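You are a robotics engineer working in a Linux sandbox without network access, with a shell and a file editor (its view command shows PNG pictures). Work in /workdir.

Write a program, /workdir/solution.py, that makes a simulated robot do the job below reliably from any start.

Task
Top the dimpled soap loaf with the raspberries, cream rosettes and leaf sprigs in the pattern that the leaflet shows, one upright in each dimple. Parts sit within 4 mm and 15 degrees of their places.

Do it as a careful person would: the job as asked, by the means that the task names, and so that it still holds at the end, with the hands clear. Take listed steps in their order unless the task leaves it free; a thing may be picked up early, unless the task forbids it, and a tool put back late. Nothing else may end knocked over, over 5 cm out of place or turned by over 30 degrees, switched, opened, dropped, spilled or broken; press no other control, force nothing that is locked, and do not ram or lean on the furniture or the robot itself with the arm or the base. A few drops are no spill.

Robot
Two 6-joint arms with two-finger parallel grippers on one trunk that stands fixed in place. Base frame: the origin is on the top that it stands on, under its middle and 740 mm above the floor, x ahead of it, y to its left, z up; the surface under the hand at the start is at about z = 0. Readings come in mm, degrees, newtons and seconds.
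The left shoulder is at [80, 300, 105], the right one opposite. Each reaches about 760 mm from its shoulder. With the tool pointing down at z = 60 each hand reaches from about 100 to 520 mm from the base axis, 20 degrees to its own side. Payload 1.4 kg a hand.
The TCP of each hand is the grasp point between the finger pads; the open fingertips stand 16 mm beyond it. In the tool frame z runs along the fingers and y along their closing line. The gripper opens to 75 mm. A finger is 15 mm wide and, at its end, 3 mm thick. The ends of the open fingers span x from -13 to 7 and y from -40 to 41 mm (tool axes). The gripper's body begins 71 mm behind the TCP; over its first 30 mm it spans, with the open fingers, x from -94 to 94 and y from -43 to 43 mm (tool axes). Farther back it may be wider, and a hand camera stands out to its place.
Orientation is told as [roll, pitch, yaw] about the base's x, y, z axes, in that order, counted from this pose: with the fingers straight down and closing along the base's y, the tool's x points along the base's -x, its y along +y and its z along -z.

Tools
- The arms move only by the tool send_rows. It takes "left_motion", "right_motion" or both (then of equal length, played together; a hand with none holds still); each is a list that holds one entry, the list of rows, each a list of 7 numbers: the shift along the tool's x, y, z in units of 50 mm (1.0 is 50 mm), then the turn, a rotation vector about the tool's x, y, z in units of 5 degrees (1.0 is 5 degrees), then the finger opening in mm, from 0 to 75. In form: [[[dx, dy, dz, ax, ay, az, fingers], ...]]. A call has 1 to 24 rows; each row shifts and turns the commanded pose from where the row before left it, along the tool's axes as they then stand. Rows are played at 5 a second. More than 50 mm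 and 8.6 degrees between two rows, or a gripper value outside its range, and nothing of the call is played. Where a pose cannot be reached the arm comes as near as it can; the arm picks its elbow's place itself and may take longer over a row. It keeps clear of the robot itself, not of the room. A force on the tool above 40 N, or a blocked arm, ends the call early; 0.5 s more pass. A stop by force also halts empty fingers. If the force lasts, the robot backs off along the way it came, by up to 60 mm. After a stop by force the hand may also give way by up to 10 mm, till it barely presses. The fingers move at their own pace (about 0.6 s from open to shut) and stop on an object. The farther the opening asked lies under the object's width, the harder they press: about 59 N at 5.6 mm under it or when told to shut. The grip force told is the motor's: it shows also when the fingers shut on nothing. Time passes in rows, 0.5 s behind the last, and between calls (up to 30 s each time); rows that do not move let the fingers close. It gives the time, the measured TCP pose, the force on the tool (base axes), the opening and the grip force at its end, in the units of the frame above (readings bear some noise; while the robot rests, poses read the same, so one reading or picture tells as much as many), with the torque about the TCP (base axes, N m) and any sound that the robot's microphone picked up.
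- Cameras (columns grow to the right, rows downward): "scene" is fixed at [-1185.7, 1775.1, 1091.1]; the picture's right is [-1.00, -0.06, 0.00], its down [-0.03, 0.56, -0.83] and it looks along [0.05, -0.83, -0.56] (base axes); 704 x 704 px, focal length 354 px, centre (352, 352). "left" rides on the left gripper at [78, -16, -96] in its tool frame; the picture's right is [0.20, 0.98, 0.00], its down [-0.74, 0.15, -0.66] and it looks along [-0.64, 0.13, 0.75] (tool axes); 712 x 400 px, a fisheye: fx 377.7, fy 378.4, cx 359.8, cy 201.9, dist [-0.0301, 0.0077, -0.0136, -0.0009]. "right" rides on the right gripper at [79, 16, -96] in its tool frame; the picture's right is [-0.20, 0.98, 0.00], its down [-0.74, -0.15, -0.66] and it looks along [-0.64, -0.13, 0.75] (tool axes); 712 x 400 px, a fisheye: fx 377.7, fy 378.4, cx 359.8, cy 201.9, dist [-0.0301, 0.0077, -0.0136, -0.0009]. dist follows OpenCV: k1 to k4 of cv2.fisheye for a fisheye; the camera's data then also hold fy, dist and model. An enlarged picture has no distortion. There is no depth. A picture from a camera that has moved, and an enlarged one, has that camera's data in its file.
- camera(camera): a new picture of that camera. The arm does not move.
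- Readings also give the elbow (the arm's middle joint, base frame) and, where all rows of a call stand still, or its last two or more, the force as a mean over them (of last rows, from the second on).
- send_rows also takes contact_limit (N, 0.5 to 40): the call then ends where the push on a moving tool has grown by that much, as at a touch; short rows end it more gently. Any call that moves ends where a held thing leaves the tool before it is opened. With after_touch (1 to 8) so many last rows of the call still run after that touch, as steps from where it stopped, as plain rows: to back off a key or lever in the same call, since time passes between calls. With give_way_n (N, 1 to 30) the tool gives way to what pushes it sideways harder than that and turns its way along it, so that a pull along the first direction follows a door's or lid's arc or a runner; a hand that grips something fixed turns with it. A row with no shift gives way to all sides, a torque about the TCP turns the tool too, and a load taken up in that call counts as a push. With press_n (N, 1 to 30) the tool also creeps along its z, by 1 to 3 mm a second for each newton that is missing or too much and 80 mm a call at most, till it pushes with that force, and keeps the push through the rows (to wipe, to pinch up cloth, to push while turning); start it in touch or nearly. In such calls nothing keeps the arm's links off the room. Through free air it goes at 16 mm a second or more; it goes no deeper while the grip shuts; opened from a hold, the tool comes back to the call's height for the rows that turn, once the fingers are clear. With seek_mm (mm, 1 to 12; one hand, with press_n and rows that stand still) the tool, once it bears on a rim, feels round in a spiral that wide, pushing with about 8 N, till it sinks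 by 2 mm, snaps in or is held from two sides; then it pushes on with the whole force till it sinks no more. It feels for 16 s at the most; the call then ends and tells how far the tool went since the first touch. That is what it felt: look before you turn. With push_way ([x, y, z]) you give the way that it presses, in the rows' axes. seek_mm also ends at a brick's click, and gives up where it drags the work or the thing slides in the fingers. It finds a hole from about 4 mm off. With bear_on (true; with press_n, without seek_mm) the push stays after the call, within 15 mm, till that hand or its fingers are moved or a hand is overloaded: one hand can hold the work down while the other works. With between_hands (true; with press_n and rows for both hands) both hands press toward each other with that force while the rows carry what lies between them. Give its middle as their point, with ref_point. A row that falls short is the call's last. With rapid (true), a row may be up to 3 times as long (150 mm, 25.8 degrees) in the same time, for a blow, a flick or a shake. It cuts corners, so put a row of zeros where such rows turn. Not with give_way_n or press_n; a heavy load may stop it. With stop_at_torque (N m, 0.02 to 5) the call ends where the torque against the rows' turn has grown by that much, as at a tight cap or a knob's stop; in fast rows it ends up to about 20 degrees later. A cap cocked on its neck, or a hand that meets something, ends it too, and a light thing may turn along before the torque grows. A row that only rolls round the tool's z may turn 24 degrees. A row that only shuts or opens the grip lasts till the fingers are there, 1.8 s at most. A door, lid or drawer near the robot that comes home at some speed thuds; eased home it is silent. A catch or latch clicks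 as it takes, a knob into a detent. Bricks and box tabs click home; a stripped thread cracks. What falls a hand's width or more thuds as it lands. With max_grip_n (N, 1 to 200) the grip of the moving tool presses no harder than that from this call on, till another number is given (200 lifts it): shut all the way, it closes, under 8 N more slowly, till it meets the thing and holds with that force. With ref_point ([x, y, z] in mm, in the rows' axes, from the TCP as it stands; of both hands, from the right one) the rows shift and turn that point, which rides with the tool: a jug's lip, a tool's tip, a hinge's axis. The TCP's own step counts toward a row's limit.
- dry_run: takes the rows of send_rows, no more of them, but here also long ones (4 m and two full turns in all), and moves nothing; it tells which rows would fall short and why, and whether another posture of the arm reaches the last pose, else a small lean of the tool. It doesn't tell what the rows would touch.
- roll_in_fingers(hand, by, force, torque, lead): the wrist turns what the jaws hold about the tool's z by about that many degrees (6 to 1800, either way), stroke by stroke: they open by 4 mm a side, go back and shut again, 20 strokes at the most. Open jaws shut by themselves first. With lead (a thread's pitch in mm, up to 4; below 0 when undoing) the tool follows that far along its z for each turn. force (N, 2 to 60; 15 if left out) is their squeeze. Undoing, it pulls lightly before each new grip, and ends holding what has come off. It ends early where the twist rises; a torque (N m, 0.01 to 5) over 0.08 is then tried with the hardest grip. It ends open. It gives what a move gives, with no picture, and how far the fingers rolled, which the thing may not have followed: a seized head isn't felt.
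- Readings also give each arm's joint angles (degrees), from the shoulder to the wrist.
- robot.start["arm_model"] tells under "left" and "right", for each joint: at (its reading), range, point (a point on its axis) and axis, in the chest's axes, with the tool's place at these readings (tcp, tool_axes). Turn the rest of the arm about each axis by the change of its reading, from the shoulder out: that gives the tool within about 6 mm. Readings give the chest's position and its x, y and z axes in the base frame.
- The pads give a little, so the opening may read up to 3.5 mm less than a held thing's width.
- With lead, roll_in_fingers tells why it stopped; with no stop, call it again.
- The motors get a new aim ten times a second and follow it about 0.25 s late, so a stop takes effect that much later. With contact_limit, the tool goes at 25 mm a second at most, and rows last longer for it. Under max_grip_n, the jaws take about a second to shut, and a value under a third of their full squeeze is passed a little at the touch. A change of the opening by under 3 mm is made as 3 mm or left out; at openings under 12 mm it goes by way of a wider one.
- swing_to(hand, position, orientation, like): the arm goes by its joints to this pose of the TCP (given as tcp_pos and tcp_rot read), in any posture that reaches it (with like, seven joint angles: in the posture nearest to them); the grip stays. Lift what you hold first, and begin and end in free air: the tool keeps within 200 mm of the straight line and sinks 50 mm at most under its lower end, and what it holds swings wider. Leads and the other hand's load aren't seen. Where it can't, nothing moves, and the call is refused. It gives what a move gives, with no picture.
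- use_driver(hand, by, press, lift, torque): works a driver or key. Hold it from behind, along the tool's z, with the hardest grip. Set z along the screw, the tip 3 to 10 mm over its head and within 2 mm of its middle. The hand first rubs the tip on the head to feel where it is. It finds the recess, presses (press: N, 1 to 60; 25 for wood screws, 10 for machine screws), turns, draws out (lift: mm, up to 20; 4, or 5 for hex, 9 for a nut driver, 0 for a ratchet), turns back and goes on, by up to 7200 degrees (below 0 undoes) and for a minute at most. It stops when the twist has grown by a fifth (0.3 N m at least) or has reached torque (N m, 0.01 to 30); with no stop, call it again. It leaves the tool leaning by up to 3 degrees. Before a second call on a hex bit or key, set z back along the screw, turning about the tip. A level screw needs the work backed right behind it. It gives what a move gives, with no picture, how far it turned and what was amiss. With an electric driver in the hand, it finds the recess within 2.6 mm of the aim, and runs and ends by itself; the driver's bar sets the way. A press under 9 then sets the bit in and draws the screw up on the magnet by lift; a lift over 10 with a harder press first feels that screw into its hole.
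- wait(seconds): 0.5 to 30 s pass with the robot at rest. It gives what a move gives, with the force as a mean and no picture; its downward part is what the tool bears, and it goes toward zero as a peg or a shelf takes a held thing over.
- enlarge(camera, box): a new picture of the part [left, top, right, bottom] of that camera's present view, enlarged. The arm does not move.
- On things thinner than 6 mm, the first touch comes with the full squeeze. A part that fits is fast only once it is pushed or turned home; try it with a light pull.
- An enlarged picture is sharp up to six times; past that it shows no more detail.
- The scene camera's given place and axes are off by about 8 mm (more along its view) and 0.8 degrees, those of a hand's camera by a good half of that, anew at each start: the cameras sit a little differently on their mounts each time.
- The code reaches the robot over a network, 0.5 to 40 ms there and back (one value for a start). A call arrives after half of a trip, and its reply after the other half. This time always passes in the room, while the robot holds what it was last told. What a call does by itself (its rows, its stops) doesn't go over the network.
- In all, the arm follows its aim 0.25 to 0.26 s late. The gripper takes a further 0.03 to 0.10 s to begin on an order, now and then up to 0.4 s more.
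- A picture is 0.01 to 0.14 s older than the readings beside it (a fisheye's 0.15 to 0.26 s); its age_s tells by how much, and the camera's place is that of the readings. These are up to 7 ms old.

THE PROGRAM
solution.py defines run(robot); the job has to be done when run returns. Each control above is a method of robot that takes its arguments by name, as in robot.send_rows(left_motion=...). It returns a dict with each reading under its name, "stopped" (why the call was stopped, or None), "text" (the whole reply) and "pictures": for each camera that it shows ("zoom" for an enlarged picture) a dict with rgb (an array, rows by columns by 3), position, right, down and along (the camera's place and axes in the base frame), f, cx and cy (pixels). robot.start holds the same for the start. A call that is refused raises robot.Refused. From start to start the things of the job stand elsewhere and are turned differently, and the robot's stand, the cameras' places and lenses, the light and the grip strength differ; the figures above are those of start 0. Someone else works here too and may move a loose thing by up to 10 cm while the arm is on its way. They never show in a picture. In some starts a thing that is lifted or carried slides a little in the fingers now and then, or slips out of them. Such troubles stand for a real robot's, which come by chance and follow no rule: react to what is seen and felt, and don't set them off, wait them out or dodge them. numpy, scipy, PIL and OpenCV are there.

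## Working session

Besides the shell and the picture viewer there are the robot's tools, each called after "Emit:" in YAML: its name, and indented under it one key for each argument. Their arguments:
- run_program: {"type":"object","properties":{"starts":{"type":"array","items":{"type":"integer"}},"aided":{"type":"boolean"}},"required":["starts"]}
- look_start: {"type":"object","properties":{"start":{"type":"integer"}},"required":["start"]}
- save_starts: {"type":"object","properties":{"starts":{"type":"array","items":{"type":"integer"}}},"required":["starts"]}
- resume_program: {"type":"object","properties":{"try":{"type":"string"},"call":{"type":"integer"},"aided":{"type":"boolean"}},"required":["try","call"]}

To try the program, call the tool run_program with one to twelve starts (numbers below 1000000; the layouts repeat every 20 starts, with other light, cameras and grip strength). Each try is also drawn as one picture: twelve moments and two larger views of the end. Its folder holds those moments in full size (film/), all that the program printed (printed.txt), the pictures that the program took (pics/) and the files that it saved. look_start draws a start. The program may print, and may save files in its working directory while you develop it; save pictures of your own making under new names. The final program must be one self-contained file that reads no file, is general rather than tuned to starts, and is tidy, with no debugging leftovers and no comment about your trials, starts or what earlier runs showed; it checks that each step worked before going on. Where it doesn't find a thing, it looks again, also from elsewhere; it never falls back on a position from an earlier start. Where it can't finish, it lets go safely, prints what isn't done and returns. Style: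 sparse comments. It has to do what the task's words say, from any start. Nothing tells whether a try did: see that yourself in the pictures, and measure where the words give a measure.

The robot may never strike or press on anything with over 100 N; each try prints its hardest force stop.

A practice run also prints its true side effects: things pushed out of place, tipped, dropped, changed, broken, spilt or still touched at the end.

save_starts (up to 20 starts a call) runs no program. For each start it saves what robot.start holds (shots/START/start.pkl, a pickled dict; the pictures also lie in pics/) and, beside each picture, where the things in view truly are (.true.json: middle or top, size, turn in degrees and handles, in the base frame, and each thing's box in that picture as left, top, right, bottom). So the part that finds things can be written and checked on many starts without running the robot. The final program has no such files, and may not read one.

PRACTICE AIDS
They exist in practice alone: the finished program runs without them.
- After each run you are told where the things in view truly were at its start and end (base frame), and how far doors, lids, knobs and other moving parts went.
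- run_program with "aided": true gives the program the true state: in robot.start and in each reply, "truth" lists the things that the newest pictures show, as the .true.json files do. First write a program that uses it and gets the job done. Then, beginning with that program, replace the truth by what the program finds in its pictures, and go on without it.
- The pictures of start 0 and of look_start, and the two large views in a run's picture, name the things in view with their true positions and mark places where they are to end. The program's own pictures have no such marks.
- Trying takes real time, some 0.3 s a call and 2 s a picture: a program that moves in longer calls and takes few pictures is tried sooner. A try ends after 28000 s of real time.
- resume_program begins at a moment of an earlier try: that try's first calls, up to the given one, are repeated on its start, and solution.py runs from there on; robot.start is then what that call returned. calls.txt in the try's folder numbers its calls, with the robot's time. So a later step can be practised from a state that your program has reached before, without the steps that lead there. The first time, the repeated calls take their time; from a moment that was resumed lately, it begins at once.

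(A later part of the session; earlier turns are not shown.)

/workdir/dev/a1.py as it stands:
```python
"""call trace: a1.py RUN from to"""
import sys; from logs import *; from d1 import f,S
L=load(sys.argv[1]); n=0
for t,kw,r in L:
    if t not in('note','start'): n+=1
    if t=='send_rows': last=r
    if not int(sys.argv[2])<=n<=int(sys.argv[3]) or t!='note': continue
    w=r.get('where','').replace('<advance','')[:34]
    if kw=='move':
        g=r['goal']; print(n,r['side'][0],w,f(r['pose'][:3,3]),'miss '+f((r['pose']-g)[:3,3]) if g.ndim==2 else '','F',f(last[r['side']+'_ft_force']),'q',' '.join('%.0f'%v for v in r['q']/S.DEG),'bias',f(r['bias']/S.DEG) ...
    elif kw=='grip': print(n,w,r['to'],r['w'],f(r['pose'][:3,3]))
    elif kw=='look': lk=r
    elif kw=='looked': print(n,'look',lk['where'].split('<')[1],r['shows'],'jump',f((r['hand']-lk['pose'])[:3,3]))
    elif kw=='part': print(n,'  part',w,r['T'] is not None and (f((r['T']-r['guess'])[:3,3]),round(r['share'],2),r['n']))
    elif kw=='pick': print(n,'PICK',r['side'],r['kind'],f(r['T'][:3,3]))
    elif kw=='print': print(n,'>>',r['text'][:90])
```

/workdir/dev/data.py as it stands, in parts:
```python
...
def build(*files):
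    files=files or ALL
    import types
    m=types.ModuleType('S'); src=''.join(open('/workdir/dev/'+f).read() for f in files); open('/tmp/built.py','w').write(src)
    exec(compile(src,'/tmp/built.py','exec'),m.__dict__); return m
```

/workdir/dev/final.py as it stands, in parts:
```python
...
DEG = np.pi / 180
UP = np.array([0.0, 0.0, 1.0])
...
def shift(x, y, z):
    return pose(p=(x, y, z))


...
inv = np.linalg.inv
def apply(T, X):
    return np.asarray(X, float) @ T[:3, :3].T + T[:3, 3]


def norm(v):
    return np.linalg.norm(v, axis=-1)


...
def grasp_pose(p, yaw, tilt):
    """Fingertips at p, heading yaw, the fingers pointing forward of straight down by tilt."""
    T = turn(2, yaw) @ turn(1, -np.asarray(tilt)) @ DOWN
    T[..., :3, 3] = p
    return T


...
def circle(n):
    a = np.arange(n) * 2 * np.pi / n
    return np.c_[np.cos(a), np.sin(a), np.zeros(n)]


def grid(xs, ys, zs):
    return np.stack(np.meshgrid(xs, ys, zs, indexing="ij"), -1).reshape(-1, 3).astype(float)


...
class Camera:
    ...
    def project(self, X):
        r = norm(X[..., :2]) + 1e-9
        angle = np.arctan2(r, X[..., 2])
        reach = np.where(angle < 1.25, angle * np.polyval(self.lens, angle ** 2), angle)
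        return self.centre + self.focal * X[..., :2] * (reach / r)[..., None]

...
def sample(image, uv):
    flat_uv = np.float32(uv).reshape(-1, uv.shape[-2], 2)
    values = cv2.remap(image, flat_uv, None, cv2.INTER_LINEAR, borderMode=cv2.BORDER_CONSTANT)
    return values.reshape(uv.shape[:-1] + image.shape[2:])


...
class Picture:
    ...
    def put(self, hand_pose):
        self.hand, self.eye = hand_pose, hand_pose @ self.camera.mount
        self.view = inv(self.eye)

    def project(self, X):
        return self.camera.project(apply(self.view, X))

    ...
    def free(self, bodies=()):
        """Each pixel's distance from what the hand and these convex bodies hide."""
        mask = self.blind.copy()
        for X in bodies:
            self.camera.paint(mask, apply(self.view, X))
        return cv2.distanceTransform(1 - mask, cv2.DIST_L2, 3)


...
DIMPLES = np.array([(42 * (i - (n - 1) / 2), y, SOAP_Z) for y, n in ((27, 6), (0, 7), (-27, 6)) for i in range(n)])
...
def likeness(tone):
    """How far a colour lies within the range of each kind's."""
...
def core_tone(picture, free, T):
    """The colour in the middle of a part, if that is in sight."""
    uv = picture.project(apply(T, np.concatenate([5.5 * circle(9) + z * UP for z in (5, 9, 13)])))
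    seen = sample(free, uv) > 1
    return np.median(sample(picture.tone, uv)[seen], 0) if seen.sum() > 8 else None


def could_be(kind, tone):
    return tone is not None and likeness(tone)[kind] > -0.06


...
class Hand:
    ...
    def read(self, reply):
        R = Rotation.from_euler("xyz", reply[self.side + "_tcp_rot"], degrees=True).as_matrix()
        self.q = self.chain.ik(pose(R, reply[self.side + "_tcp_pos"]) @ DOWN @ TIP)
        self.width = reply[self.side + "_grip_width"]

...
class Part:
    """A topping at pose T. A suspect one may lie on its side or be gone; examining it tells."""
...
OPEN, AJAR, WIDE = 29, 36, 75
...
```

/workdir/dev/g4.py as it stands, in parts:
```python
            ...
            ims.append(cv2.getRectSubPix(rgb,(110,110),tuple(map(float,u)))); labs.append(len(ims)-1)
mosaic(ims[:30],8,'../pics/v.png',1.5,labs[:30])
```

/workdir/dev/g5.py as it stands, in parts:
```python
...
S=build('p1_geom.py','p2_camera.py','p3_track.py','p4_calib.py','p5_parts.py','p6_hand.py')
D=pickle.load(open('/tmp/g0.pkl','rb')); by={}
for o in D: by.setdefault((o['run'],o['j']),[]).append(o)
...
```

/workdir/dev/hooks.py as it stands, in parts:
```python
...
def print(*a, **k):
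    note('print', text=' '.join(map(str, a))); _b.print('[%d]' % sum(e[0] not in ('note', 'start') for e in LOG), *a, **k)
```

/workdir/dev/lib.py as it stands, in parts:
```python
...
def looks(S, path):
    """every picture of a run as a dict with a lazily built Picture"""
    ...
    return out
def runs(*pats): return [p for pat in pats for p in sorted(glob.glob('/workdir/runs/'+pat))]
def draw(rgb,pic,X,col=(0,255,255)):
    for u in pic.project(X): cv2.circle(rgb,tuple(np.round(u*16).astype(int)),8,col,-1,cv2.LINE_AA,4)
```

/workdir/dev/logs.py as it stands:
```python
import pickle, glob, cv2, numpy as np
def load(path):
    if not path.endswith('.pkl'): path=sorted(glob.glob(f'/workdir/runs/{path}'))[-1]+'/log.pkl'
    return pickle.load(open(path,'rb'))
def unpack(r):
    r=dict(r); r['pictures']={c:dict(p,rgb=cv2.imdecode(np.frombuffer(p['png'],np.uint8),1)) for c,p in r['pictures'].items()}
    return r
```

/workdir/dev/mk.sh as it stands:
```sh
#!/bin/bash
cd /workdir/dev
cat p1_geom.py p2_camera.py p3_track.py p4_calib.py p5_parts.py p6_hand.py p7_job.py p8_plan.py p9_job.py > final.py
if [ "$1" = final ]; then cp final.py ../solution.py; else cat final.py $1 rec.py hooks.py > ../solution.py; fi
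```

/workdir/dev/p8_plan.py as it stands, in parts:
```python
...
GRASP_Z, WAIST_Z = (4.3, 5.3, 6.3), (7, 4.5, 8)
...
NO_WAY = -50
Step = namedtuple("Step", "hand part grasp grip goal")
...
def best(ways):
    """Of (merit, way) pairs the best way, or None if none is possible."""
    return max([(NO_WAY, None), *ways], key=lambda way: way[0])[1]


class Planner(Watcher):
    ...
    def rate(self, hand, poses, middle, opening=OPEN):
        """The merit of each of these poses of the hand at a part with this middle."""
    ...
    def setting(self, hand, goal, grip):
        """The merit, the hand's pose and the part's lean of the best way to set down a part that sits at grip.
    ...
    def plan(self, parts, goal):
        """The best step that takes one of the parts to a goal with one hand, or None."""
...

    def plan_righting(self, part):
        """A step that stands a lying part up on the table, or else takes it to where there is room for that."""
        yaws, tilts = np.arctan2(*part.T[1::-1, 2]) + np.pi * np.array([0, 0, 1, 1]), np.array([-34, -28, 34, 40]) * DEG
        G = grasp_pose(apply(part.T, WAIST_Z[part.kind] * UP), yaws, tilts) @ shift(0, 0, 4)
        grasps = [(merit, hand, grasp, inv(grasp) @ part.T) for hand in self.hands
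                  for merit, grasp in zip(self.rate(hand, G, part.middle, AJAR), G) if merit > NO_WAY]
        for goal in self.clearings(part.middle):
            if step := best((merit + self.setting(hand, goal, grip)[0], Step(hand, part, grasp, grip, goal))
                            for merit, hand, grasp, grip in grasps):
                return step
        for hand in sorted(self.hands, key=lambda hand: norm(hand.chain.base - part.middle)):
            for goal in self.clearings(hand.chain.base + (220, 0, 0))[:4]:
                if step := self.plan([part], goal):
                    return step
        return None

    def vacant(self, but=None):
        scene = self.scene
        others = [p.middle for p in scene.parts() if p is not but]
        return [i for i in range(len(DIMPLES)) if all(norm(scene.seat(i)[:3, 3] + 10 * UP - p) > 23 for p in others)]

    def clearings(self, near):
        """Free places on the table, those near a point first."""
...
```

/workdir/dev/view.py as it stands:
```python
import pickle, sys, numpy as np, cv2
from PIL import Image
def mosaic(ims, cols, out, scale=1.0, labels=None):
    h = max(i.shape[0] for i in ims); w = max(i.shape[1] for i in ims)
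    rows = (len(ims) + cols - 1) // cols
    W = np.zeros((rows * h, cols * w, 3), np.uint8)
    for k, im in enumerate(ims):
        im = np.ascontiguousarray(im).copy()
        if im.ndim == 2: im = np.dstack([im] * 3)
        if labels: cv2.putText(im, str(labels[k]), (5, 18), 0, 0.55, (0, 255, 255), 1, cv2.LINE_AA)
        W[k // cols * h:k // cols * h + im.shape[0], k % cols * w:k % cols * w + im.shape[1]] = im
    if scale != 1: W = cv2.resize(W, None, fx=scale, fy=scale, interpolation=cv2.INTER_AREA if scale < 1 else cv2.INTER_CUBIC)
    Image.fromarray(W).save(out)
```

```bash
cd /workdir/dev; cat > x.py <<'EOF'
s=open('p8_plan.py').read()
a=s.index('    def plan_righting'); b=s.index('    def vacant')
s=s[:a]+'''    def righting_grasps(self, part):
        """Merit, hand and pose of each grasp on a lying part that slants enough to stand it up afterwards."""
        yaws, tilts = np.arctan2(*part.T[1::-1, 2]) + np.pi * np.array([0, 0, 1, 1]), np.array([-34, -28, 34, 40]) * DEG
        G = grasp_pose(apply(part.T, WAIST_Z[part.kind] * UP), yaws, tilts) @ shift(0, 0, 4)
        return [(merit, hand, grasp) for hand in self.hands
                for merit, grasp in zip(self.rate(hand, G, part.middle, AJAR), G) if merit > NO_WAY]

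    def plan_righting(self, part):
        """A step that stands a lying part up on the table, or else lays it down where that can be done."""
        goals, grasps = self.clearings(part.middle), self.righting_grasps(part)
        for goal in goals:
            steps = [(merit, Step(hand, part, grasp, inv(grasp) @ part.T, goal)) for merit, hand, grasp in grasps]
            if step := best((merit + self.setting(step.hand, goal, step.grip)[0], step) for merit, step in steps):
                return step
        for step in filter(None, (self.plan([part], goal) for goal in goals[::2])):
            laid = self.setting(step.hand, step.goal, step.grip)[1] @ inv(step.grasp) @ part.T
            if self.righting_grasps(Part(part.kind, laid)):
                return step
        return None

'''+s[b:]
open('p8_plan.py','w').write(s)
EOF
python x.py; ./mk.sh ex10.py
cat > y2.py <<'EOF'
from lib import *
import pickle,collections
S=build(); D=pickle.load(open('/tmp/g0.pkl','rb')); rng=np.random.default_rng(0); by=collections.defaultdict(list)
for o in D:
    if o['run'].startswith('014') and o['c'][2]<60 and o['angle']<55: by[o['run'],o['j']].append(o)
res=collections.Counter(); cur=None
for (run,j),V in list(by.items())[::3]:
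    if run!=cur: Ls=looks(S,'/workdir/runs/'+run); cur=run
    p=Ls[j]['pic'](); p.put(V[0]['H']); free=p.free([S.apply(V[0]['loaf'],S.grid((-167,167),(-55,55),(0,102)))])
    for o in V:
        T=S.shift(*o['c'][:2]+rng.normal(0,1.5,2),4)
        uv=p.project(S.apply(T,S.grid((-4,0,4),(-4,0,4),(5,9,13)))); seen=S.sample(free,uv)>1
        if seen.sum()<25: continue
        for name,t in (('old',np.median(S.sample(p.tone,uv)[seen],0)),('new',S.core_tone(p,free,T))):
            if t is not None: res[name,o['kind'],o['tilt']>40,'ok' if S.likeness(t).argmax()==o['kind'] and S.likeness(t).max()>0 else 'wrong' if S.likeness(t).max()>0 else 'could' if S.could_be(o['kind'],t) else 'none']+=1
for k in sorted(res,key=lambda k:(k[1:],k[0])): print(k,res[k])
EOF
timeout 500 python y2.py
```

```text
('new', 0, False, 'could') 1
('old', 0, False, 'could') 2
('new', 0, False, 'ok') 394
('old', 0, False, 'ok') 393
('new', 0, True, 'ok') 36
('old', 0, True, 'ok') 36
('new', 1, False, 'could') 3
('old', 1, False, 'could') 1
('new', 1, False, 'none') 1
('old', 1, False, 'none') 1
('new', 1, False, 'ok') 241
('old', 1, False, 'ok') 242
('new', 1, False, 'wrong') 1
('old', 1, False, 'wrong') 2
('new', 1, True, 'could') 1
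('new', 1, True, 'ok') 89
('old', 1, True, 'ok') 91
('new', 1, True, 'wrong') 1
('new', 2, False, 'ok') 217
('old', 2, False, 'ok') 217
('new', 2, True, 'ok') 11
('old', 2, True, 'ok') 11
```

Emit:
run_program:
  starts: [0,3,8]
  aided: true

```text
start 0: the program ran to its end; ended at 5067 s after 2345 calls; force stops 0; side effects: none; picture: runs/016_start0/film.png
truly, at the start (base frame, mm): dimpled soap loaf middle [247.0, -66.0, 44.0], turned 110.0 degrees; raspberry embed middle [322.0, 190.0, 14.0], turned -65.0 degrees; raspberry embed middle [272.0, 281.0, 14.0], turned 51.0 degrees; raspberry embed middle [272.0, 235.0, 14.0], turned 98.0 degrees; raspberry embed middle [272.0, 189.0, 14.0], turned 145.0 degrees; raspberry embed middle [318.0, 281.0, 14.0], turned -168.0 degrees; raspberry embed middle [318.0, 235.0, 14.0], turned -121.0 degrees; cream rosette middle [223.0, -299.0, 15.0], turned -90.0 degrees; cream rosette middle [223.0, -345.0, 15.0], turned -43.0 degrees; cream rosette middle [223.0, -391.0, 15.0], turned 4.0 degrees; cream rosette middle [269.0, -299.0, 15.0], turned 51.0 degrees; cream rosette middle [269.0, -345.0, 15.0], turned 98.0 degrees; cream rosette middle [269.0, -391.0, 15.0], turned 145.0 degrees; leaf sprig middle [317.0, -336.0, 17.0], turned -143.0 degrees; leaf sprig middle [351.0, -400.0, 17.0], turned 8.0 degrees; leaf sprig middle [315.0, -391.0, 17.0], turned 4.0 degrees
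truly, at the end (base frame, mm): dimpled soap loaf middle [247.0, -66.0, 44.0], turned 110.0 degrees; raspberry embed middle [204.0, 54.0, 83.0], turned -123.0 degrees; raspberry embed middle [290.0, -183.0, 83.0], turned -17.0 degrees; raspberry embed middle [245.0, -134.0, 83.0], turned -3.0 degrees; raspberry embed middle [294.0, -115.0, 83.0], turned 28.0 degrees; raspberry embed middle [250.0, 2.0, 83.0], turned 83.0 degrees; raspberry embed middle [262.0, -105.0, 83.0], turned 108.0 degrees; raspberry embed middle [200.0, -18.0, 83.0], turned 80.0 degrees; raspberry embed middle [233.0, -25.0, 83.0], turned -171.0 degrees; cream rosette middle [297.0, 40.0, 9.0], turned -131.0 degrees; cream rosette middle [363.0, 105.0, 11.0], turned -66.0 degrees; cream rosette middle [215.0, -55.0, 84.0], turned 111.0 degrees; cream rosette middle [280.0, -76.0, 84.0], turned -13.0 degrees; cream rosette middle [258.0, -174.0, 84.0], turned -148.0 degrees; leaf sprig middle [187.0, 23.0, 86.0], turned -120.0 degrees; leaf sprig middle [229.0, -95.0, 86.0], turned 99.0 degrees
[180] forced drop of raspberry at [325. 107. 135.]
[271] forced drop of raspberry at [329. 184. 120.]
[311] a raspberry doesn't look as expected
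[340] forced drop of cream rosette at [247.  31. 124.]
[476] forced drop of cream rosette at [281. -91. 127.]
[599] the right hand was stopped: stopped in row 2 (right hand): the held thing left the tool; the commanded pose is now the measured one
[707] a raspberry doesn't look as expected
[744] a cream rosette doesn't look as expected
[756] a cream rosette doesn't look as expected
[859] forced drop of leaf sprig at [ 312. -345.  121.]
[885] a cream rosette doesn't look as expected
[977] forced drop of leaf sprig at [ 316. -156.  120.]
[1016] a leaf sprig doesn't look as expected
[1030] the fingers missed a leaf sprig
[1916] no part can be brought to its dimple
[2003] no part can be brought to its dimple
[2054] no part can be brought to its dimple
[2108] no part can be brought to its dimple
[2140] no part can be brought to its dimple
[2196] no part can be brought to its dimple
[2281] no part can be brought to its dimple
[2344] no part can be brought to its dimple
[2345] Not topped: dimples 8, 12, 19
[2345] real 8357 s, cpu 503 s, 6758 entries

start 3: the program ran to its end; ended at 2032 s after 1132 calls; force stops 0; side effects: none; picture: runs/016_start3/film.png
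truly, at the start (base frame, mm): dimpled soap loaf middle [312.0, 91.0, 44.0], turned -79.0 degrees; raspberry embed middle [271.0, 428.0, 14.0], turned -90.0 degrees; raspberry embed middle [271.0, 382.0, 14.0], turned -43.0 degrees; raspberry embed middle [272.0, 336.0, 14.0], turned 4.0 degrees; raspberry embed middle [317.0, 428.0, 14.0], turned 51.0 degrees; raspberry embed middle [360.0, 372.0, 14.0], turned -37.0 degrees; raspberry embed middle [318.0, 336.0, 14.0], turned 145.0 degrees; raspberry embed middle [363.0, 428.0, 14.0], turned -168.0 degrees; raspberry embed middle [357.0, 330.0, 14.0], turned 5.0 degrees; cream rosette middle [273.0, -149.0, 15.0], turned -90.0 degrees; cream rosette middle [273.0, -195.0, 15.0], turned -43.0 degrees; cream rosette middle [273.0, -241.0, 15.0], turned 4.0 degrees; cream rosette middle [319.0, -149.0, 15.0], turned 51.0 degrees; cream rosette middle [319.0, -195.0, 15.0], turned 98.0 degrees; cream rosette middle [319.0, -241.0, 15.0], turned 145.0 degrees; leaf sprig middle [365.0, -149.0, 17.0], turned -90.0 degrees
truly, at the end (base frame, mm): dimpled soap loaf middle [312.0, 91.0, 44.0], turned -79.0 degrees; raspberry embed middle [350.0, 35.0, 83.0], turned -144.0 degrees; raspberry embed middle [296.0, 24.0, 83.0], turned -69.0 degrees; raspberry embed middle [336.0, -35.0, 83.0], turned -13.0 degrees; raspberry embed middle [303.0, 133.0, 83.0], turned -12.0 degrees; raspberry embed middle [275.0, 148.0, 83.0], turned -66.0 degrees; raspberry embed middle [321.0, 49.0, 83.0], turned 74.0 degrees; raspberry embed middle [328.0, 159.0, 83.0], turned -179.0 degrees; raspberry embed middle [289.0, 216.0, 83.0], turned 159.0 degrees; cream rosette middle [297.0, 174.0, 84.0], turned -74.0 degrees; cream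 rosette middle [319.0, 199.0, 84.0], turned 30.0 degrees; cream rosette middle [282.0, 106.0, 84.0], turned 51.0 degrees; cream rosette middle [306.0, -18.0, 84.0], turned 79.0 degrees; cream rosette middle [328.0, 10.0, 84.0], turned 120.0 degrees; cream rosette middle [342.0, 75.0, 84.0], turned 169.0 degrees; leaf sprig middle [267.0, 189.0, 86.0], turned -52.0 degrees
[181] forced drop of raspberry at [296. 120. 122.]
[239] forced drop of raspberry at [341. 244. 120.]
[285] forced drop of raspberry at [369. 424. 119.]
[309] forced drop of raspberry at [340. 161. 120.]
[352] a raspberry doesn't look as expected
[371] a raspberry doesn't look as expected
[531] forced drop of cream rosette at [293.  84. 125.]
[744] forced drop of leaf sprig at [384. -68. 115.]
[1132] real 3413 s, cpu 149 s, 3501 entries

start 8: the program ran to its end; ended at 3675 s after 1581 calls; force stops 0; side effects: none; picture: runs/016_start8/film.png
truly, at the start (base frame, mm): dimpled soap loaf middle [225.0, -100.0, 44.0], turned -103.0 degrees; raspberry embed middle [261.0, 230.0, 14.0], turned 54.0 degrees; raspberry embed middle [263.0, 184.0, 14.0], turned 101.0 degrees; raspberry embed middle [266.0, 138.0, 14.0], turned 148.0 degrees; raspberry embed middle [307.0, 233.0, 14.0], turned -165.0 degrees; raspberry embed middle [309.0, 187.0, 14.0], turned -118.0 degrees; cream rosette middle [226.0, -337.0, 15.0], turned -90.0 degrees; cream rosette middle [226.0, -383.0, 15.0], turned -43.0 degrees; cream rosette middle [226.0, -429.0, 15.0], turned 4.0 degrees; cream rosette middle [272.0, -338.0, 15.0], turned 51.0 degrees; cream rosette middle [272.0, -384.0, 15.0], turned 98.0 degrees; cream rosette middle [272.0, -430.0, 15.0], turned 145.0 degrees; leaf sprig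 middle [318.0, -338.0, 17.0], turned -90.0 degrees; leaf sprig middle [318.0, -384.0, 17.0], turned -43.0 degrees; leaf sprig middle [318.0, -430.0, 17.0], turned 4.0 degrees; leaf sprig middle [361.0, -433.0, 17.0], turned 67.0 degrees
truly, at the end (base frame, mm): dimpled soap loaf middle [225.0, -101.0, 44.0], turned -103.0 degrees; raspberry embed middle [197.0, -224.0, 83.0], turned -90.0 degrees; raspberry embed middle [238.0, -168.0, 83.0], turned -72.0 degrees; raspberry embed middle [237.0, -59.0, 83.0], turned 109.0 degrees; raspberry embed middle [217.0, -54.0, 87.0], turned 100.0 degrees; raspberry embed middle [266.0, -45.0, 83.0], turned -153.0 degrees; cream rosette middle [275.0, -4.0, 84.0], turned -29.0 degrees; cream rosette middle [245.0, -19.0, 84.0], turned 25.0 degrees; cream rosette middle [204.0, -73.0, 84.0], turned 67.0 degrees; cream rosette middle [246.0, -127.0, 84.0], turned 76.0 degrees; leaf sprig middle [227.0, -209.0, 86.0], turned -114.0 degrees; leaf sprig middle [256.0, -86.0, 86.0], turned 116.0 degrees; leaf sprig middle [226.0, -101.0, 86.0], turned 125.0 degrees; leaf sprig middle [194.0, -115.0, 86.0], turned 121.0 degrees; rosette tray middle [295.0, -384.0, 6.0], turned -90.0 degrees; raspberry tray middle [266.0, 177.0, 6.0], turned -88.0 degrees
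[131] forced drop of raspberry at [232.  77. 160.]
[171] a raspberry doesn't look as expected
[237] forced drop of raspberry at [219. -76. 124.]
[307] a raspberry doesn't look as expected
[318] a raspberry doesn't look as expected
[330] a raspberry doesn't look as expected
[343] a raspberry doesn't look as expected
[365] the fingers missed a raspberry
[462] forced drop of cream rosette at [ 210. -437.  121.]
[594] forced drop of leaf sprig at [ 303. -345.  120.]
[664] forced drop of leaf sprig at [ 251. -101.  125.]
[752] forced drop of raspberry at [205. -67. 122.]
[1357] no part can be brought to its dimple
[1390] no part can be brought to its dimple
[1421] no part can be brought to its dimple
[1454] no part can be brought to its dimple
[1485] no part can be brought to its dimple
[1519] no part can be brought to its dimple
[1548] no part can be brought to its dimple
[1580] no part can be brought to its dimple
[1581] Not topped: dimples 5, 13
[1581] real 6175 s, cpu 670 s, 4558 entries
```

```bash
cd /workdir/dev; cat > k1.py <<'EOF'
"""story of a run: picks of suspects, examinations vs truth, inspections: k1.py RUN [from to]"""
import sys; from logs import *; from data import build
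S=build(); KIND={'rasp':0,'crea':1,'leaf':2}
def f(v): return '('+' '.join('%.0f'%x for x in np.ravel(v))+')'
def att(T): return '%s t%.0f y%.0f'%(f(S.apply(T,10*S.UP)),np.degrees(np.arccos(T[2,2])),np.degrees(np.arctan2(T[1,2],T[0,2])))
L=load(sys.argv[1]); lo,hi=(map(int,sys.argv[2:4]) if len(sys.argv)>3 else (0,1e9)); n=0; truth=[]; recent=[]; lastfit=None; npic=0
def near(kind,c):
    for tr in recent[::-1]:
        P=[y for y in tr if y['size'][0]<40 and KIND.get(y['name'][:4])==kind and S.norm(np.array(y['centre'])-c)<25]
        if P: y=min(P,key=lambda y:S.norm(np.array(y['centre'])-c)); return 'true %s t%d'%(f(y['centre']),y['tilt'])
    return 'true -'
for t,kw,r in L:
    if t not in('note','start'): n+=1
    if t=='camera': recent=(recent+[r.get('truth') or []])[-3:]; npic+=1
    if t!='note' or not lo<=n<=hi: continue
    if kw=='examine': npic=0; first=r['T']
    if kw=='examined': print(n,' examined','RWL'[r['kind']],f(S.apply(first,10*S.UP)),'->',att(r['T']),'kept' if r['kept'] else 'GONE',npic,near(r['kind'],S.apply(r['T'],10*S.UP)))
    if kw=='forgot' and 'examine' not in r['where'].split('<'): print(n,' forgot','RWL'[r['kind']],att(r['T']),near(r['kind'],S.apply(r['T'],10*S.UP)))
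    if kw=='pick' and (len(sys.argv)>4 or r['T'][2,2]<0.9 or r['T'][2,3]>60 or r['T'][2,3]<2): print(n,'pick',r['side'][0],'RWL'[r['kind']],att(r['T']),'tilt %.0f'%np.degrees(np.arcsin(-r['grasp'][2,0])))
    if kw=='carried' and (len(sys.argv)>4 or not isinstance(r['goal'],int)): print(n,'  to',r['goal'] if isinstance(r['goal'],int) else f(r['site'][:3,3]))
    if kw=='part': lastfit=r
    if kw=='seated' and not r['ok']:
        c=S.apply(r['loaf'],S.DIMPLES[r['dimple']]+6*S.UP); T=lastfit['T']
        print(n,' unseated',r['dimple'],'RWL'[r['kind']],r['n'],T is not None and '%s share %.2f'%(np.round(S.apply(T,10*S.UP)-c,1),lastfit['share'])+' t%.0f'%np.degrees(np.arccos(T[2,2])),near(r['kind'],c))
    if kw=='print':
        extra=' share %.2f %s'%(lastfit['share'] or 0,near(lastfit['kind'],S.apply(lastfit['guess'],10*S.UP))) if 'as expected' in r['text'] else ''
        print(n,'>>',r['text'][:70]+extra)
EOF
python k1.py 016_start3
```

```text
181 >> forced drop of raspberry at [296. 120. 122.]
204  examined R (301 117 87) -> (301 117 87) t0 y14 kept 7 true (299 121 87) t0
204 pick l R (301 117 87) t0 y14 tilt -0
239 >> forced drop of raspberry at [341. 244. 120.]
251  examined R (370 207 10) -> (370 210 9) t101 y149 kept 4 true (368 214 9) t104
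285 >> forced drop of raspberry at [369. 424. 119.]
295  examined R (389 437 14) -> (389 437 14) t0 y-65 kept 3 true (386 442 13) t104
309 >> forced drop of raspberry at [340. 161. 120.]
326  examined R (321 160 87) -> (321 160 87) t0 y108 kept 5 true (319 164 87) t0
326 pick l R (321 160 87) t0 y108 tilt 10
347 pick l R (370 210 9) t101 y149 tilt -0
352 >> a raspberry doesn't look as expected share 0.00 true (368 214 9) t104
367  examined R (370 210 9) -> (368 210 9) t101 y148 kept 4 true (368 214 9) t104
367 pick l R (368 210 9) t101 y148 tilt -0
371 >> a raspberry doesn't look as expected share 0.00 true (368 214 9) t104
389  examined R (368 210 9) -> (368 210 9) t101 y149 kept 7 true (368 214 9) t104
389 pick l R (368 210 9) t101 y149 tilt -20
399   to (210 340 0)
412  examined R (210 340 10) -> (211 342 9) t101 y107 kept 3 true (208 344 9) t104
412 pick l R (211 342 9) t101 y107 tilt -34
423   to (170 380 0)
438  examined R (170 380 10) -> (168 381 10) t0 y-15 kept 4 true (164 383 10) t0
438 pick l R (168 381 10) t0 y-15 tilt -0
531 >> forced drop of cream rosette at [293.  84. 125.]
548  examined W (292 86 87) -> (291 86 87) t0 y-41 kept 4 true (292 89 87) t0
548 pick l W (291 86 87) t0 y-41 tilt 10
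744 >> forced drop of leaf sprig at [384. -68. 115.]
757  examined L (385 -64 87) -> (387 -65 87) t0 y117 kept 4 true -
757 pick r L (387 -65 87) t0 y117 tilt 20
814  unseated 0 W 14 [-0.5  0.7  1.9] share 0.96 t9 true (305 -18 84) t0
814  unseated 2 L 14 [ 0.1 -1.2  0.9] share 0.87 t4 true -
814  unseated 3 W 14 [-0.4 -0.3  1.4] share 0.94 t7 true (282 106 84) t0
814  unseated 6 R 14 [-0.5  0.7  1.6] share 0.90 t15 true (336 -32 83) t0
814  unseated 9 L 14 [0.1 0.7 1.3] share 0.85 t2 true -
832  examined W (304 -22 83) -> (304 -22 83) t0 y25 kept 7 true (305 -18 84) t0
848  examined L (289 61 83) -> (289 62 83) t0 y-1 kept 6 true -
863  examined W (282 103 83) -> (282 102 83) t0 y-105 kept 5 true (282 106 84) t0
871  examined R (334 -37 83) -> (334 -35 85) t0 y89 kept 3 true (336 -32 83) t0
884  examined L (312 87 83) -> (313 87 83) t0 y75 kept 6 true -
884 pick r W (304 -22 83) t0 y25 tilt 20
907 pick l L (289 62 83) t0 y-1 tilt 10
928 pick l W (282 102 83) t0 y-105 tilt 10
949 pick r R (334 -35 85) t0 y89 tilt 10
970 pick l L (314 87 83) t0 y75 tilt 20
1033  unseated 7 W 14 [-1.  -0.9  1.7] share 0.93 t3 true (328 8 84) t0
1033  unseated 13 L 14 [-1.3 -1.1  0.7] share 0.87 t8 true -
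1043  examined W (327 4 83) -> (327 3 83) t0 y-130 kept 4 true (328 8 84) t0
1058  examined L (357 -12 83) -> (356 -12 83) t0 y-123 kept 6 true -
1058 pick l W (327 3 83) t0 y-130 tilt 10
1078 pick r L (356 -12 83) t0 y-123 tilt 10
```

```bash
cd /workdir/dev; python k1.py 016_start0 0 1500
```

```text
180 >> forced drop of raspberry at [325. 107. 135.]
191  examined R (324 103 10) -> (325 104 10) t0 y146 kept 3 true (318 112 10) t0
271 >> forced drop of raspberry at [329. 184. 120.]
281  examined R (353 173 14) -> (350 178 14) t0 y-76 kept 3 true (342 182 14) t0
306 pick l R (325 104 10) t0 y146 tilt -0
311  forgot R (324 106 10) t0 y128 true (318 112 10) t0
311 >> a raspberry doesn't look as expected share 0.00 true (318 112 10) t0
340 >> forced drop of cream rosette at [247.  31. 124.]
367  examined R (249 -13 87) -> (249 -13 87) t0 y160 GONE 6 true (233 -25 83) t0
476 >> forced drop of cream rosette at [281. -91. 127.]
498  examined W (280 -80 85) -> (281 -78 85) t101 y90 kept 6 true (279 -69 84) t76
521  examined W (202 -3 87) -> (201 -4 86) t101 y180 kept 7 true (195 1 85) t100
526 pick r W (281 -78 85) t101 y90 tilt 10
537   to (410 -100 0)
554  examined W (410 -100 10) -> (407 -100 9) t101 y-30 kept 3 true (406 -86 9) t100
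554 pick r W (201 -4 86) t101 y180 tilt 28
566   to (130 -140 0)
580  examined W (130 -140 10) -> (129 -140 9) t101 y88 kept 3 true (130 -136 9) t100
583  forgot L (349 -301 14) t0 y32 true (361 -299 17) t0
599 >> the right hand was stopped: stopped in row 2 (right hand): the held th
618  examined L (356 -309 14) -> (356 -310 14) t0 y-133 kept 3 true (361 -299 17) t0
632 pick l W (129 -140 9) t101 y88 tilt 40
645   to (130 140 0)
658  examined W (130 140 10) -> (131 144 9) t101 y31 GONE 3 true (123 147 11) t0
666  examined W (130 144 10) -> (131 144 10) t0 y148 GONE 3 true (123 147 11) t0
679  examined R (292 43 10) -> (292 44 10) t0 y98 kept 3 true (287 51 10) t0
690  examined W (130 143 10) -> (130 144 9) t101 y91 GONE 3 true (123 147 11) t0
703  examined W (130 146 10) -> (130 143 9) t101 y-88 GONE 3 true (123 147 11) t0
703 pick r R (292 44 10) t0 y98 tilt -0
707 >> a raspberry doesn't look as expected share 0.00 true (287 51 10) t0
717  examined R (292 44 10) -> (292 43 10) t0 y-115 kept 3 true (287 51 10) t0
717 pick l R (292 43 10) t0 y-115 tilt -20
739 pick r W (407 -100 9) t101 y-30 tilt 20
744 >> a cream rosette doesn't look as expected share 0.33 true (406 -86 9) t100
752  examined W (407 -100 9) -> (406 -99 9) t101 y113 kept 3 true (406 -86 9) t100
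752 pick r W (406 -99 9) t101 y113 tilt -34
756 >> a cream rosette doesn't look as expected share 0.10 true (406 -86 9) t100
765  examined W (405 -98 9) -> (406 -98 9) t101 y112 kept 3 true (406 -86 9) t100
765 pick r W (406 -98 9) t101 y112 tilt -34
776   to (410 -180 0)
801  examined W (410 -180 10) -> (407 -177 9) t101 y179 GONE 6 true (410 -166 11) t0
823  examined W (408 -176 10) -> (407 -178 10) t0 y-133 kept 3 true (410 -166 11) t0
823 pick r W (407 -178 10) t0 y-133 tilt 10
859 >> forced drop of leaf sprig at [ 312. -345.  121.]
869  examined L (312 -345 14) -> (312 -345 14) t0 y-26 kept 3 true (318 -336 17) t0
885  forgot W (343 -412 14) t0 y-89 true -
885 >> a cream rosette doesn't look as expected share 0.00 true -
892  examined L (343 -411 14) -> (342 -410 14) t0 y105 kept 3 true (351 -400 17) t0
902  forgot W (308 -401 14) t0 y21 true -
911  examined L (307 -400 14) -> (308 -400 14) t0 y-46 kept 4 true (315 -391 17) t0
977 >> forced drop of leaf sprig at [ 316. -156.  120.]
988  examined L (253 -237 87) -> (254 -235 86) t101 y110 kept 3 true -
1000  examined W (296 -169 87) -> (301 -173 86) t101 y-93 GONE 5 true -
1011 pick r L (254 -234 86) t101 y110 tilt -0
1016 >> a leaf sprig doesn't look as expected share 0.14 true -
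1023  examined L (254 -235 86) -> (258 -233 86) t101 y28 kept 3 true -
1023 pick r L (258 -233 86) t101 y28 tilt -0
1030 >> the fingers missed a leaf sprig
1048  examined L (258 -233 86) -> (259 -230 86) t101 y-70 GONE 6 true -
1067  examined L (301 -176 87) -> (304 -170 86) t101 y55 kept 6 true (305 -160 85) t76
1085  examined W (340 -538 10) -> (340 -538 10) t0 y0 GONE 7 true -
1093 pick l L (304 -170 86) t101 y55 tilt -34
1107   to (410 -180 0)
1130  examined L (410 -180 10) -> (410 -180 10) t0 y0 GONE 5 true (425 -189 9) t100
1146  examined L (420 -199 10) -> (420 -204 9) t101 y121 kept 5 true (425 -189 9) t100
1223 pick r L (420 -204 9) t101 y121 tilt 40
1236   to (410 -140 0)
1250  examined L (410 -140 10) -> (406 -137 10) t0 y105 kept 3 true (407 -126 13) t0
1250 pick r L (406 -137 10) t0 y105 tilt 10
1338  unseated 11 W 14 [1.1 0.8 1.5] share 0.68 t6 true (219 14 82) t119
1338  unseated 18 W 14 [ 0.7 -0.5  1.7] share 0.57 t5 true (235 43 82) t97
1356  examined W (223 7 83) -> (223 9 82) t101 y-87 kept 7 true (219 14 82) t119
1371  examined W (242 36 83) -> (242 36 82) t101 y155 kept 6 true (235 43 82) t97
1371 pick l W (223 9 82) t101 y-87 tilt -0
1382   to (330 60 0)
1396  examined W (330 60 10) -> (329 60 9) t101 y-31 GONE 3 true (322 70 9) t100
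1411 pick l W (242 36 82) t101 y155 tilt 40
1423   to (330 60 0)
1441  examined W (330 60 10) -> (326 62 9) t101 y-34 kept 3 true (323 71 9) t100
1441 pick r W (326 62 9) t101 y-34 tilt -28
1456   to (370 100 0)
1476  examined W (370 100 10) -> (370 100 10) t0 y0 GONE 5 true (363 105 11) t0
1490  examined W (373 107 10) -> (373 107 10) t0 y0 GONE 3 true (363 105 11) t0
```

```bash
cd /workdir/dev; cat > k2.py <<'EOF'
"""crops round a point with the outline of a given pose: k2.py RUN n:x,y,z ..."""
from lib import *
from view import mosaic
import sys
S=build(); Ls=looks(S,runs(sys.argv[1])[0]); ims=[]; labs=[]
for a in sys.argv[3:]:
    ns,c=a.split(':'); c=np.array(eval(c),float); lo,hi=map(int,(ns+'-'+ns).split('-')[:2])
    for d in Ls:
        if lo<=d['n']<=hi:
            r=[r for k,r in d['after'] if k=='looked'][0]; p=d['pic'](); p.put(r['hand']); rgb=d['rgb'].copy()
            draw(rgb,p,c+14*S.circle(8)); u=p.project(c); w=int(sys.argv[2])
            ims.append(cv2.getRectSubPix(rgb,(w,w),tuple(map(float,u)))); labs.append('%d %s'%(d['n'],''.join(s[0]+s[-1] for s in r['shows'])))
mosaic(ims,6,'../pics/v.png',200/w,labs)
EOF
python k2.py 016_start0 170 307-311:325,104,10 704-707:292,44,10 646-658:130,142,10 740-756:406,-99,9 777-801:407,-177,10 1457-1490:370,103,10
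```

```text
(no output)
```

View /workdir/pics/v.png

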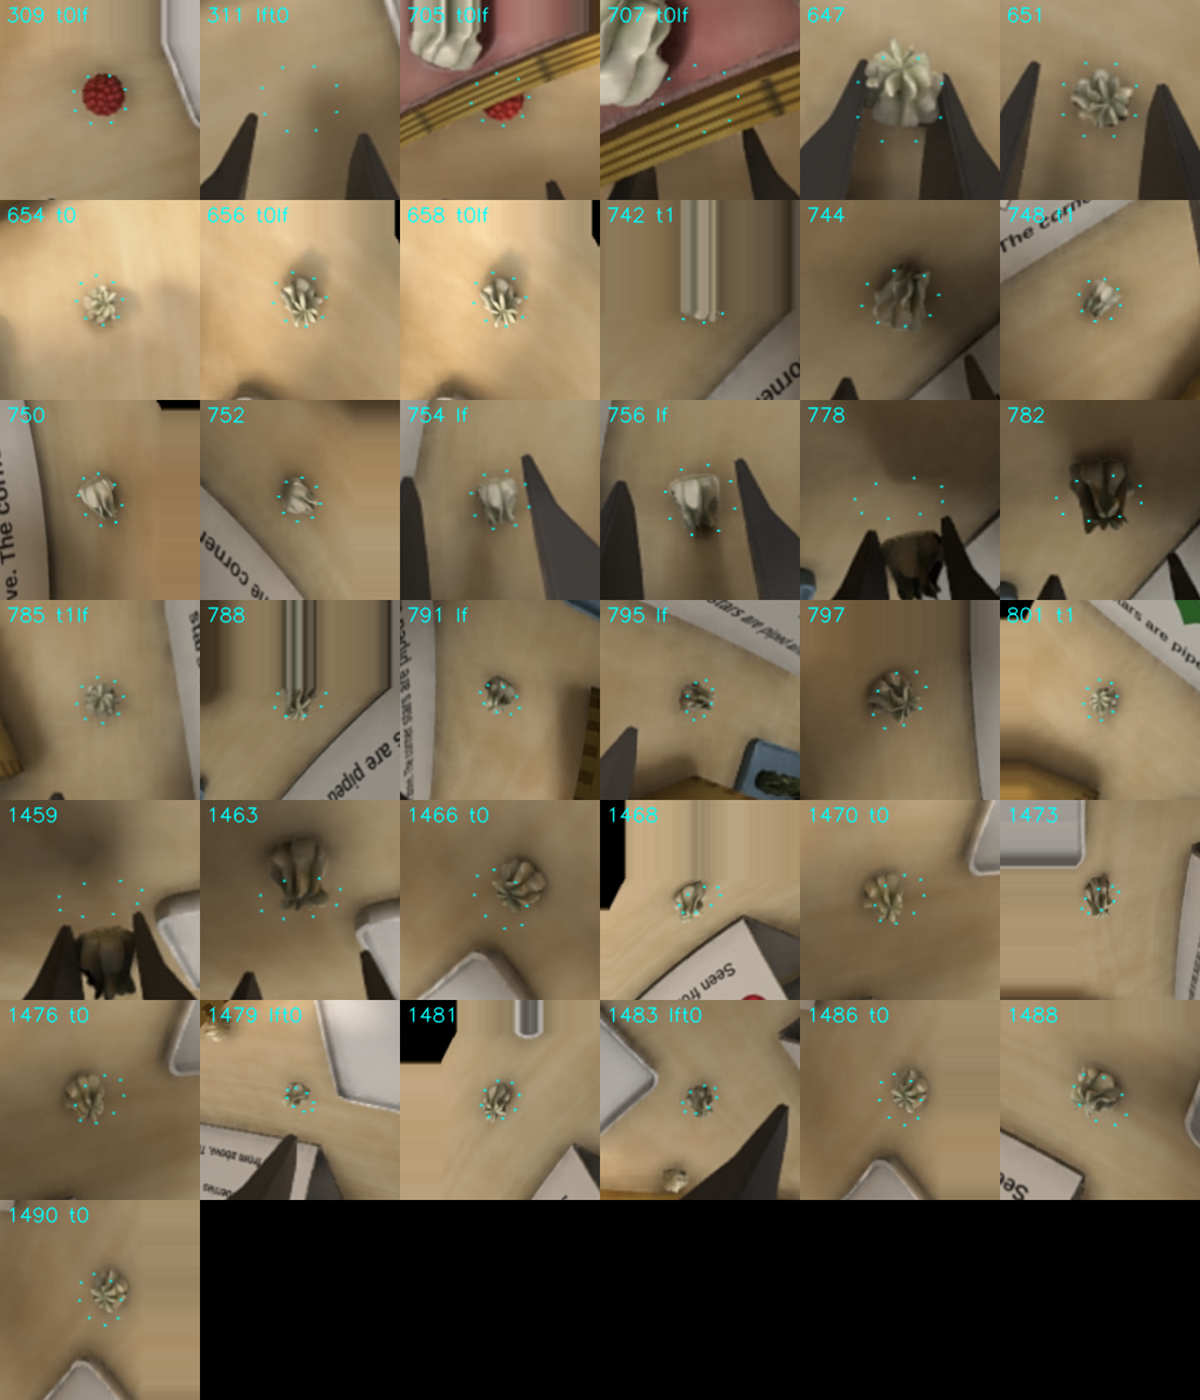

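```bash
cd /workdir/dev; python k1.py 016_start8 0 1400; python k1.py 016_start0 1500 2010 | head -20
```

```text
131 >> forced drop of raspberry at [232.  77. 160.]
145  examined R (233 84 10) -> (233 84 10) t0 y17 kept 3 true (240 88 10) t0
171  forgot R (256 227 14) t0 y-172 true (261 230 14) t0
171 >> a raspberry doesn't look as expected share 0.00 true (261 230 14) t0
178  examined R (213 173 14) -> (213 173 14) t0 y-53 kept 3 true (220 175 14) t0
237 >> forced drop of raspberry at [219. -76. 124.]
301 pick r R (233 84 10) t0 y17 tilt -0
307 >> a raspberry doesn't look as expected share 0.00 true (240 88 10) t0
314  examined R (233 84 10) -> (232 85 10) t0 y163 kept 3 true (240 88 10) t0
314 pick r R (232 85 10) t0 y163 tilt -0
318 >> a raspberry doesn't look as expected share 0.00 true (240 88 10) t0
325  examined R (232 85 10) -> (232 84 10) t0 y36 kept 3 true (240 88 10) t0
325 pick r R (232 84 10) t0 y36 tilt -0
330 >> a raspberry doesn't look as expected share 0.00 true (240 88 10) t0
338  examined R (232 84 10) -> (231 85 10) t0 y47 kept 3 true (240 88 10) t0
338 pick r R (231 85 10) t0 y47 tilt -0
343 >> a raspberry doesn't look as expected share 0.00 true (240 88 10) t0
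355  examined R (231 85 10) -> (232 83 10) t0 y-33 kept 4 true (240 88 10) t0
355 pick l R (232 83 10) t0 y-33 tilt -20
365 >> the fingers missed a raspberry
377  examined R (231 84 10) -> (231 84 10) t0 y11 GONE 4 true (228 80 10) t0
462 >> forced drop of cream rosette at [ 210. -437.  121.]
472  examined W (201 -433 14) -> (200 -432 14) t0 y10 kept 3 true (216 -426 15) t0
594 >> forced drop of leaf sprig at [ 303. -345.  120.]
604  examined L (320 -343 14) -> (321 -343 14) t0 y96 kept 3 true (335 -336 17) t0
664 >> forced drop of leaf sprig at [ 251. -101.  125.]
682  examined R (224 -87 87) -> (224 -87 87) t0 y152 kept 5 true (234 -82 87) t0
699  examined L (248 -77 87) -> (253 -81 86) t101 y69 kept 6 true (263 -74 86) t100
708 pick r L (253 -81 86) t101 y69 tilt -0
718   to (370 -60 0)
737  examined L (370 -60 10) -> (371 -61 9) t101 y67 kept 4 true (382 -53 9) t100
737 pick r R (224 -87 87) t0 y152 tilt 20
752 >> forced drop of raspberry at [205. -67. 122.]
770  examined R (207 -57 87) -> (207 -58 87) t0 y-121 kept 5 true (217 -54 87) t0
784  forgot L (343 -383 14) t0 y-111 true -
784  forgot L (341 -434 14) t0 y-90 true -
813  examined L (344 -441 14) -> (344 -442 14) t0 y-144 kept 3 true -
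819  examined L (348 -392 14) -> (348 -392 14) t0 y-170 kept 3 true -
880 pick l L (371 -61 9) t101 y67 tilt 40
893   to (370 60 0)
908  examined L (370 60 10) -> (369 66 9) t101 y-102 kept 3 true (378 71 13) t0
908 pick r L (369 66 9) t101 y-102 tilt 40
918   to (370 140 0)
945  examined L (370 140 10) -> (367 139 9) t101 y161 kept 5 true (373 148 9) t100
945 pick l L (367 139 9) t101 y161 tilt 40
956   to (370 60 0)
971  examined L (370 60 10) -> (369 66 10) t0 y-34 kept 3 true (379 72 13) t0
971 pick r L (369 66 10) t0 y-34 tilt 20
1065  unseated 3 W 14 [-1.  -0.3  1.6] share 0.95 t5 true (203 -74 84) t0
1065  unseated 16 L 14 [-1.3 -1.1  1.4] share 0.89 t11 true (255 -87 87) t13
1083  examined W (194 -78 83) -> (193 -78 83) t0 y74 kept 7 true (203 -74 84) t0
1089  examined L (246 -92 83) -> (246 -93 83) t0 y12 kept 3 true -
1089 pick r W (193 -78 83) t0 y74 tilt 28
1110 pick r L (246 -93 83) t0 y12 tilt -0
1183  unseated 16 L 9 [ 2.5  1.  -0.4] share 0.53 t16 true -
1190  examined L (246 -92 83) -> (252 -92 82) t101 y-27 kept 3 true (265 -87 87) t61
1190 pick l L (252 -92 82) t101 y-27 tilt 20
1201   to (370 -100 0)
1217  examined L (370 -100 10) -> (369 -98 9) t101 y-91 kept 3 true (380 -91 9) t100
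1217 pick r L (369 -98 9) t101 y-91 tilt 40
1230   to (330 -140 0)
1244  examined L (330 -140 10) -> (329 -143 10) t0 y174 kept 3 true (341 -136 13) t0
1244 pick r L (329 -143 10) t0 y174 tilt -0
1357 >> no part can be brought to its dimple
1390 >> no part can be brought to its dimpleTraceback (most recent call last):
  File "/workdir/dev/k1.py", line 17, in <module>
    if kw=='examined': print(n,' examined','RWL'[r['kind']],f(S.apply(first,10*S.UP)),'->',att(r['T']),'kept' if r['kept'] else 'GONE',npic,near(r['kind'],S.apply(r['T'],10*S.UP)))
                                                                      ^^^^^
NameError: name 'first' is not defined. Did you mean: 'list'?
```

```bash
cd /workdir/dev; python - <<'EOF'
from logs import *
for r in ('016_start3','015_start3','014_start3'):
    L=load(r); import collections
    print(r,collections.Counter(t for t,_,_ in L), open('/workdir/runs/'+r+'/printed.txt').read().strip().split('\n')[-1])
EOF
uptime; nproc
```

```text
016_start3 Counter({'note': 2368, 'send_rows': 783, 'camera': 349, 'start': 1}) [1132] real 3413 s, cpu 149 s, 3501 entries
015_start3 Counter({'note': 1117, 'send_rows': 381, 'camera': 153, 'start': 1}) [534] real 1528 s, cpu 53 s, 1652 entries
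014_start3 Counter({'note': 1129, 'send_rows': 417, 'camera': 192, 'start': 1}) [609] real 2157 s, cpu 43 s, 1739 entries
 16:28:40 up  9:14,  0 users,  load average: 0.18, 0.10, 0.09
2
```

```bash
cd /workdir/dev; sed -i 's/truth=\[\]; recent/first=np.eye(4); truth=[]; recent/' k1.py; python k2.py 016_start8 220 302-307:233,84,10 356-377:231,84,10 238-260:224,-87,87 753-770:207,-58,87; python a1.py ../runs/016_start8 355 366
```

```text
355 look survey ['tray0', 'loaf'] jump ( 0.4 -3.2  0.9)
355 PICK left 0 (231.8 83.1  0.0)
357 l travel<approach<pick (232.7 83.2 120.5)  F ( 0.3  0.3  0.0) q -30 6 88 92 20 -69 bias ( 0.1 -0.2  0.2 -0.1  0.1  0.0)
358 look approach ['tray0', 'loaf'] jump (-1.2 -1.6  1.7)
358   part locate<approach<pick ('(-0.1  0.8  0.0)', np.float64(1.0), 72)
359 l reach<approach<pick (230.4 83.9 40.4) miss (-1.3 -0.1 -0.8) F ( 3.0 -1.4 -0.3) q -30 10 102 74 19 -69 bias ( 0.1 -0.2  0.3 -0.2  0.1 -0.1)
360 look approach ['tray0', 'loaf'] jump ( 1.2  1.0 -0.6)
360   part locate<approach<pick ('(-0.2  0.2  0.0)', np.float64(0.74), 70)
361 l reach<approach<pick (230.6 84.7 29.0) miss (-0.9  0.5 -0.1) F (-0.2 -0.7  0.0) q -30 11 103 72 19 -68 bias ( 0.1 -0.1  0.3 -0.1  0.1  0.1)
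362 l reach<pick (231.4 83.5 11.6) miss ( 0.0 -0.7  6.4) F ( 1.2  0.5  4.6) q -30 13 105 68 20 -69 bias ( 0.1 -0.3  0.1  0.1  0.3  0.1)
363 l reach<pick (230.9 82.7 11.4) miss (-0.5 -1.5  6.3) F (-0.3  1.2  7.5) q -30 13 105 68 20 -69 bias ( 0.1 -0.5 -0.1  0.3  0.5  0.1)
364 l reach<pick (229.9 82.6 11.7) miss (-1.5 -1.6  6.6) F ( 1.8  1.3  5.9) q -30 13 105 68 20 -69 bias ( 0.2 -0.7 -0.3  0.5  0.7  0.1)
365 pick 0 0.0 (229.3 84.1 13.1)
365 >> the fingers missed a raspberry
366 recover 29 28.8 (227.8 84.8 14.9)
```

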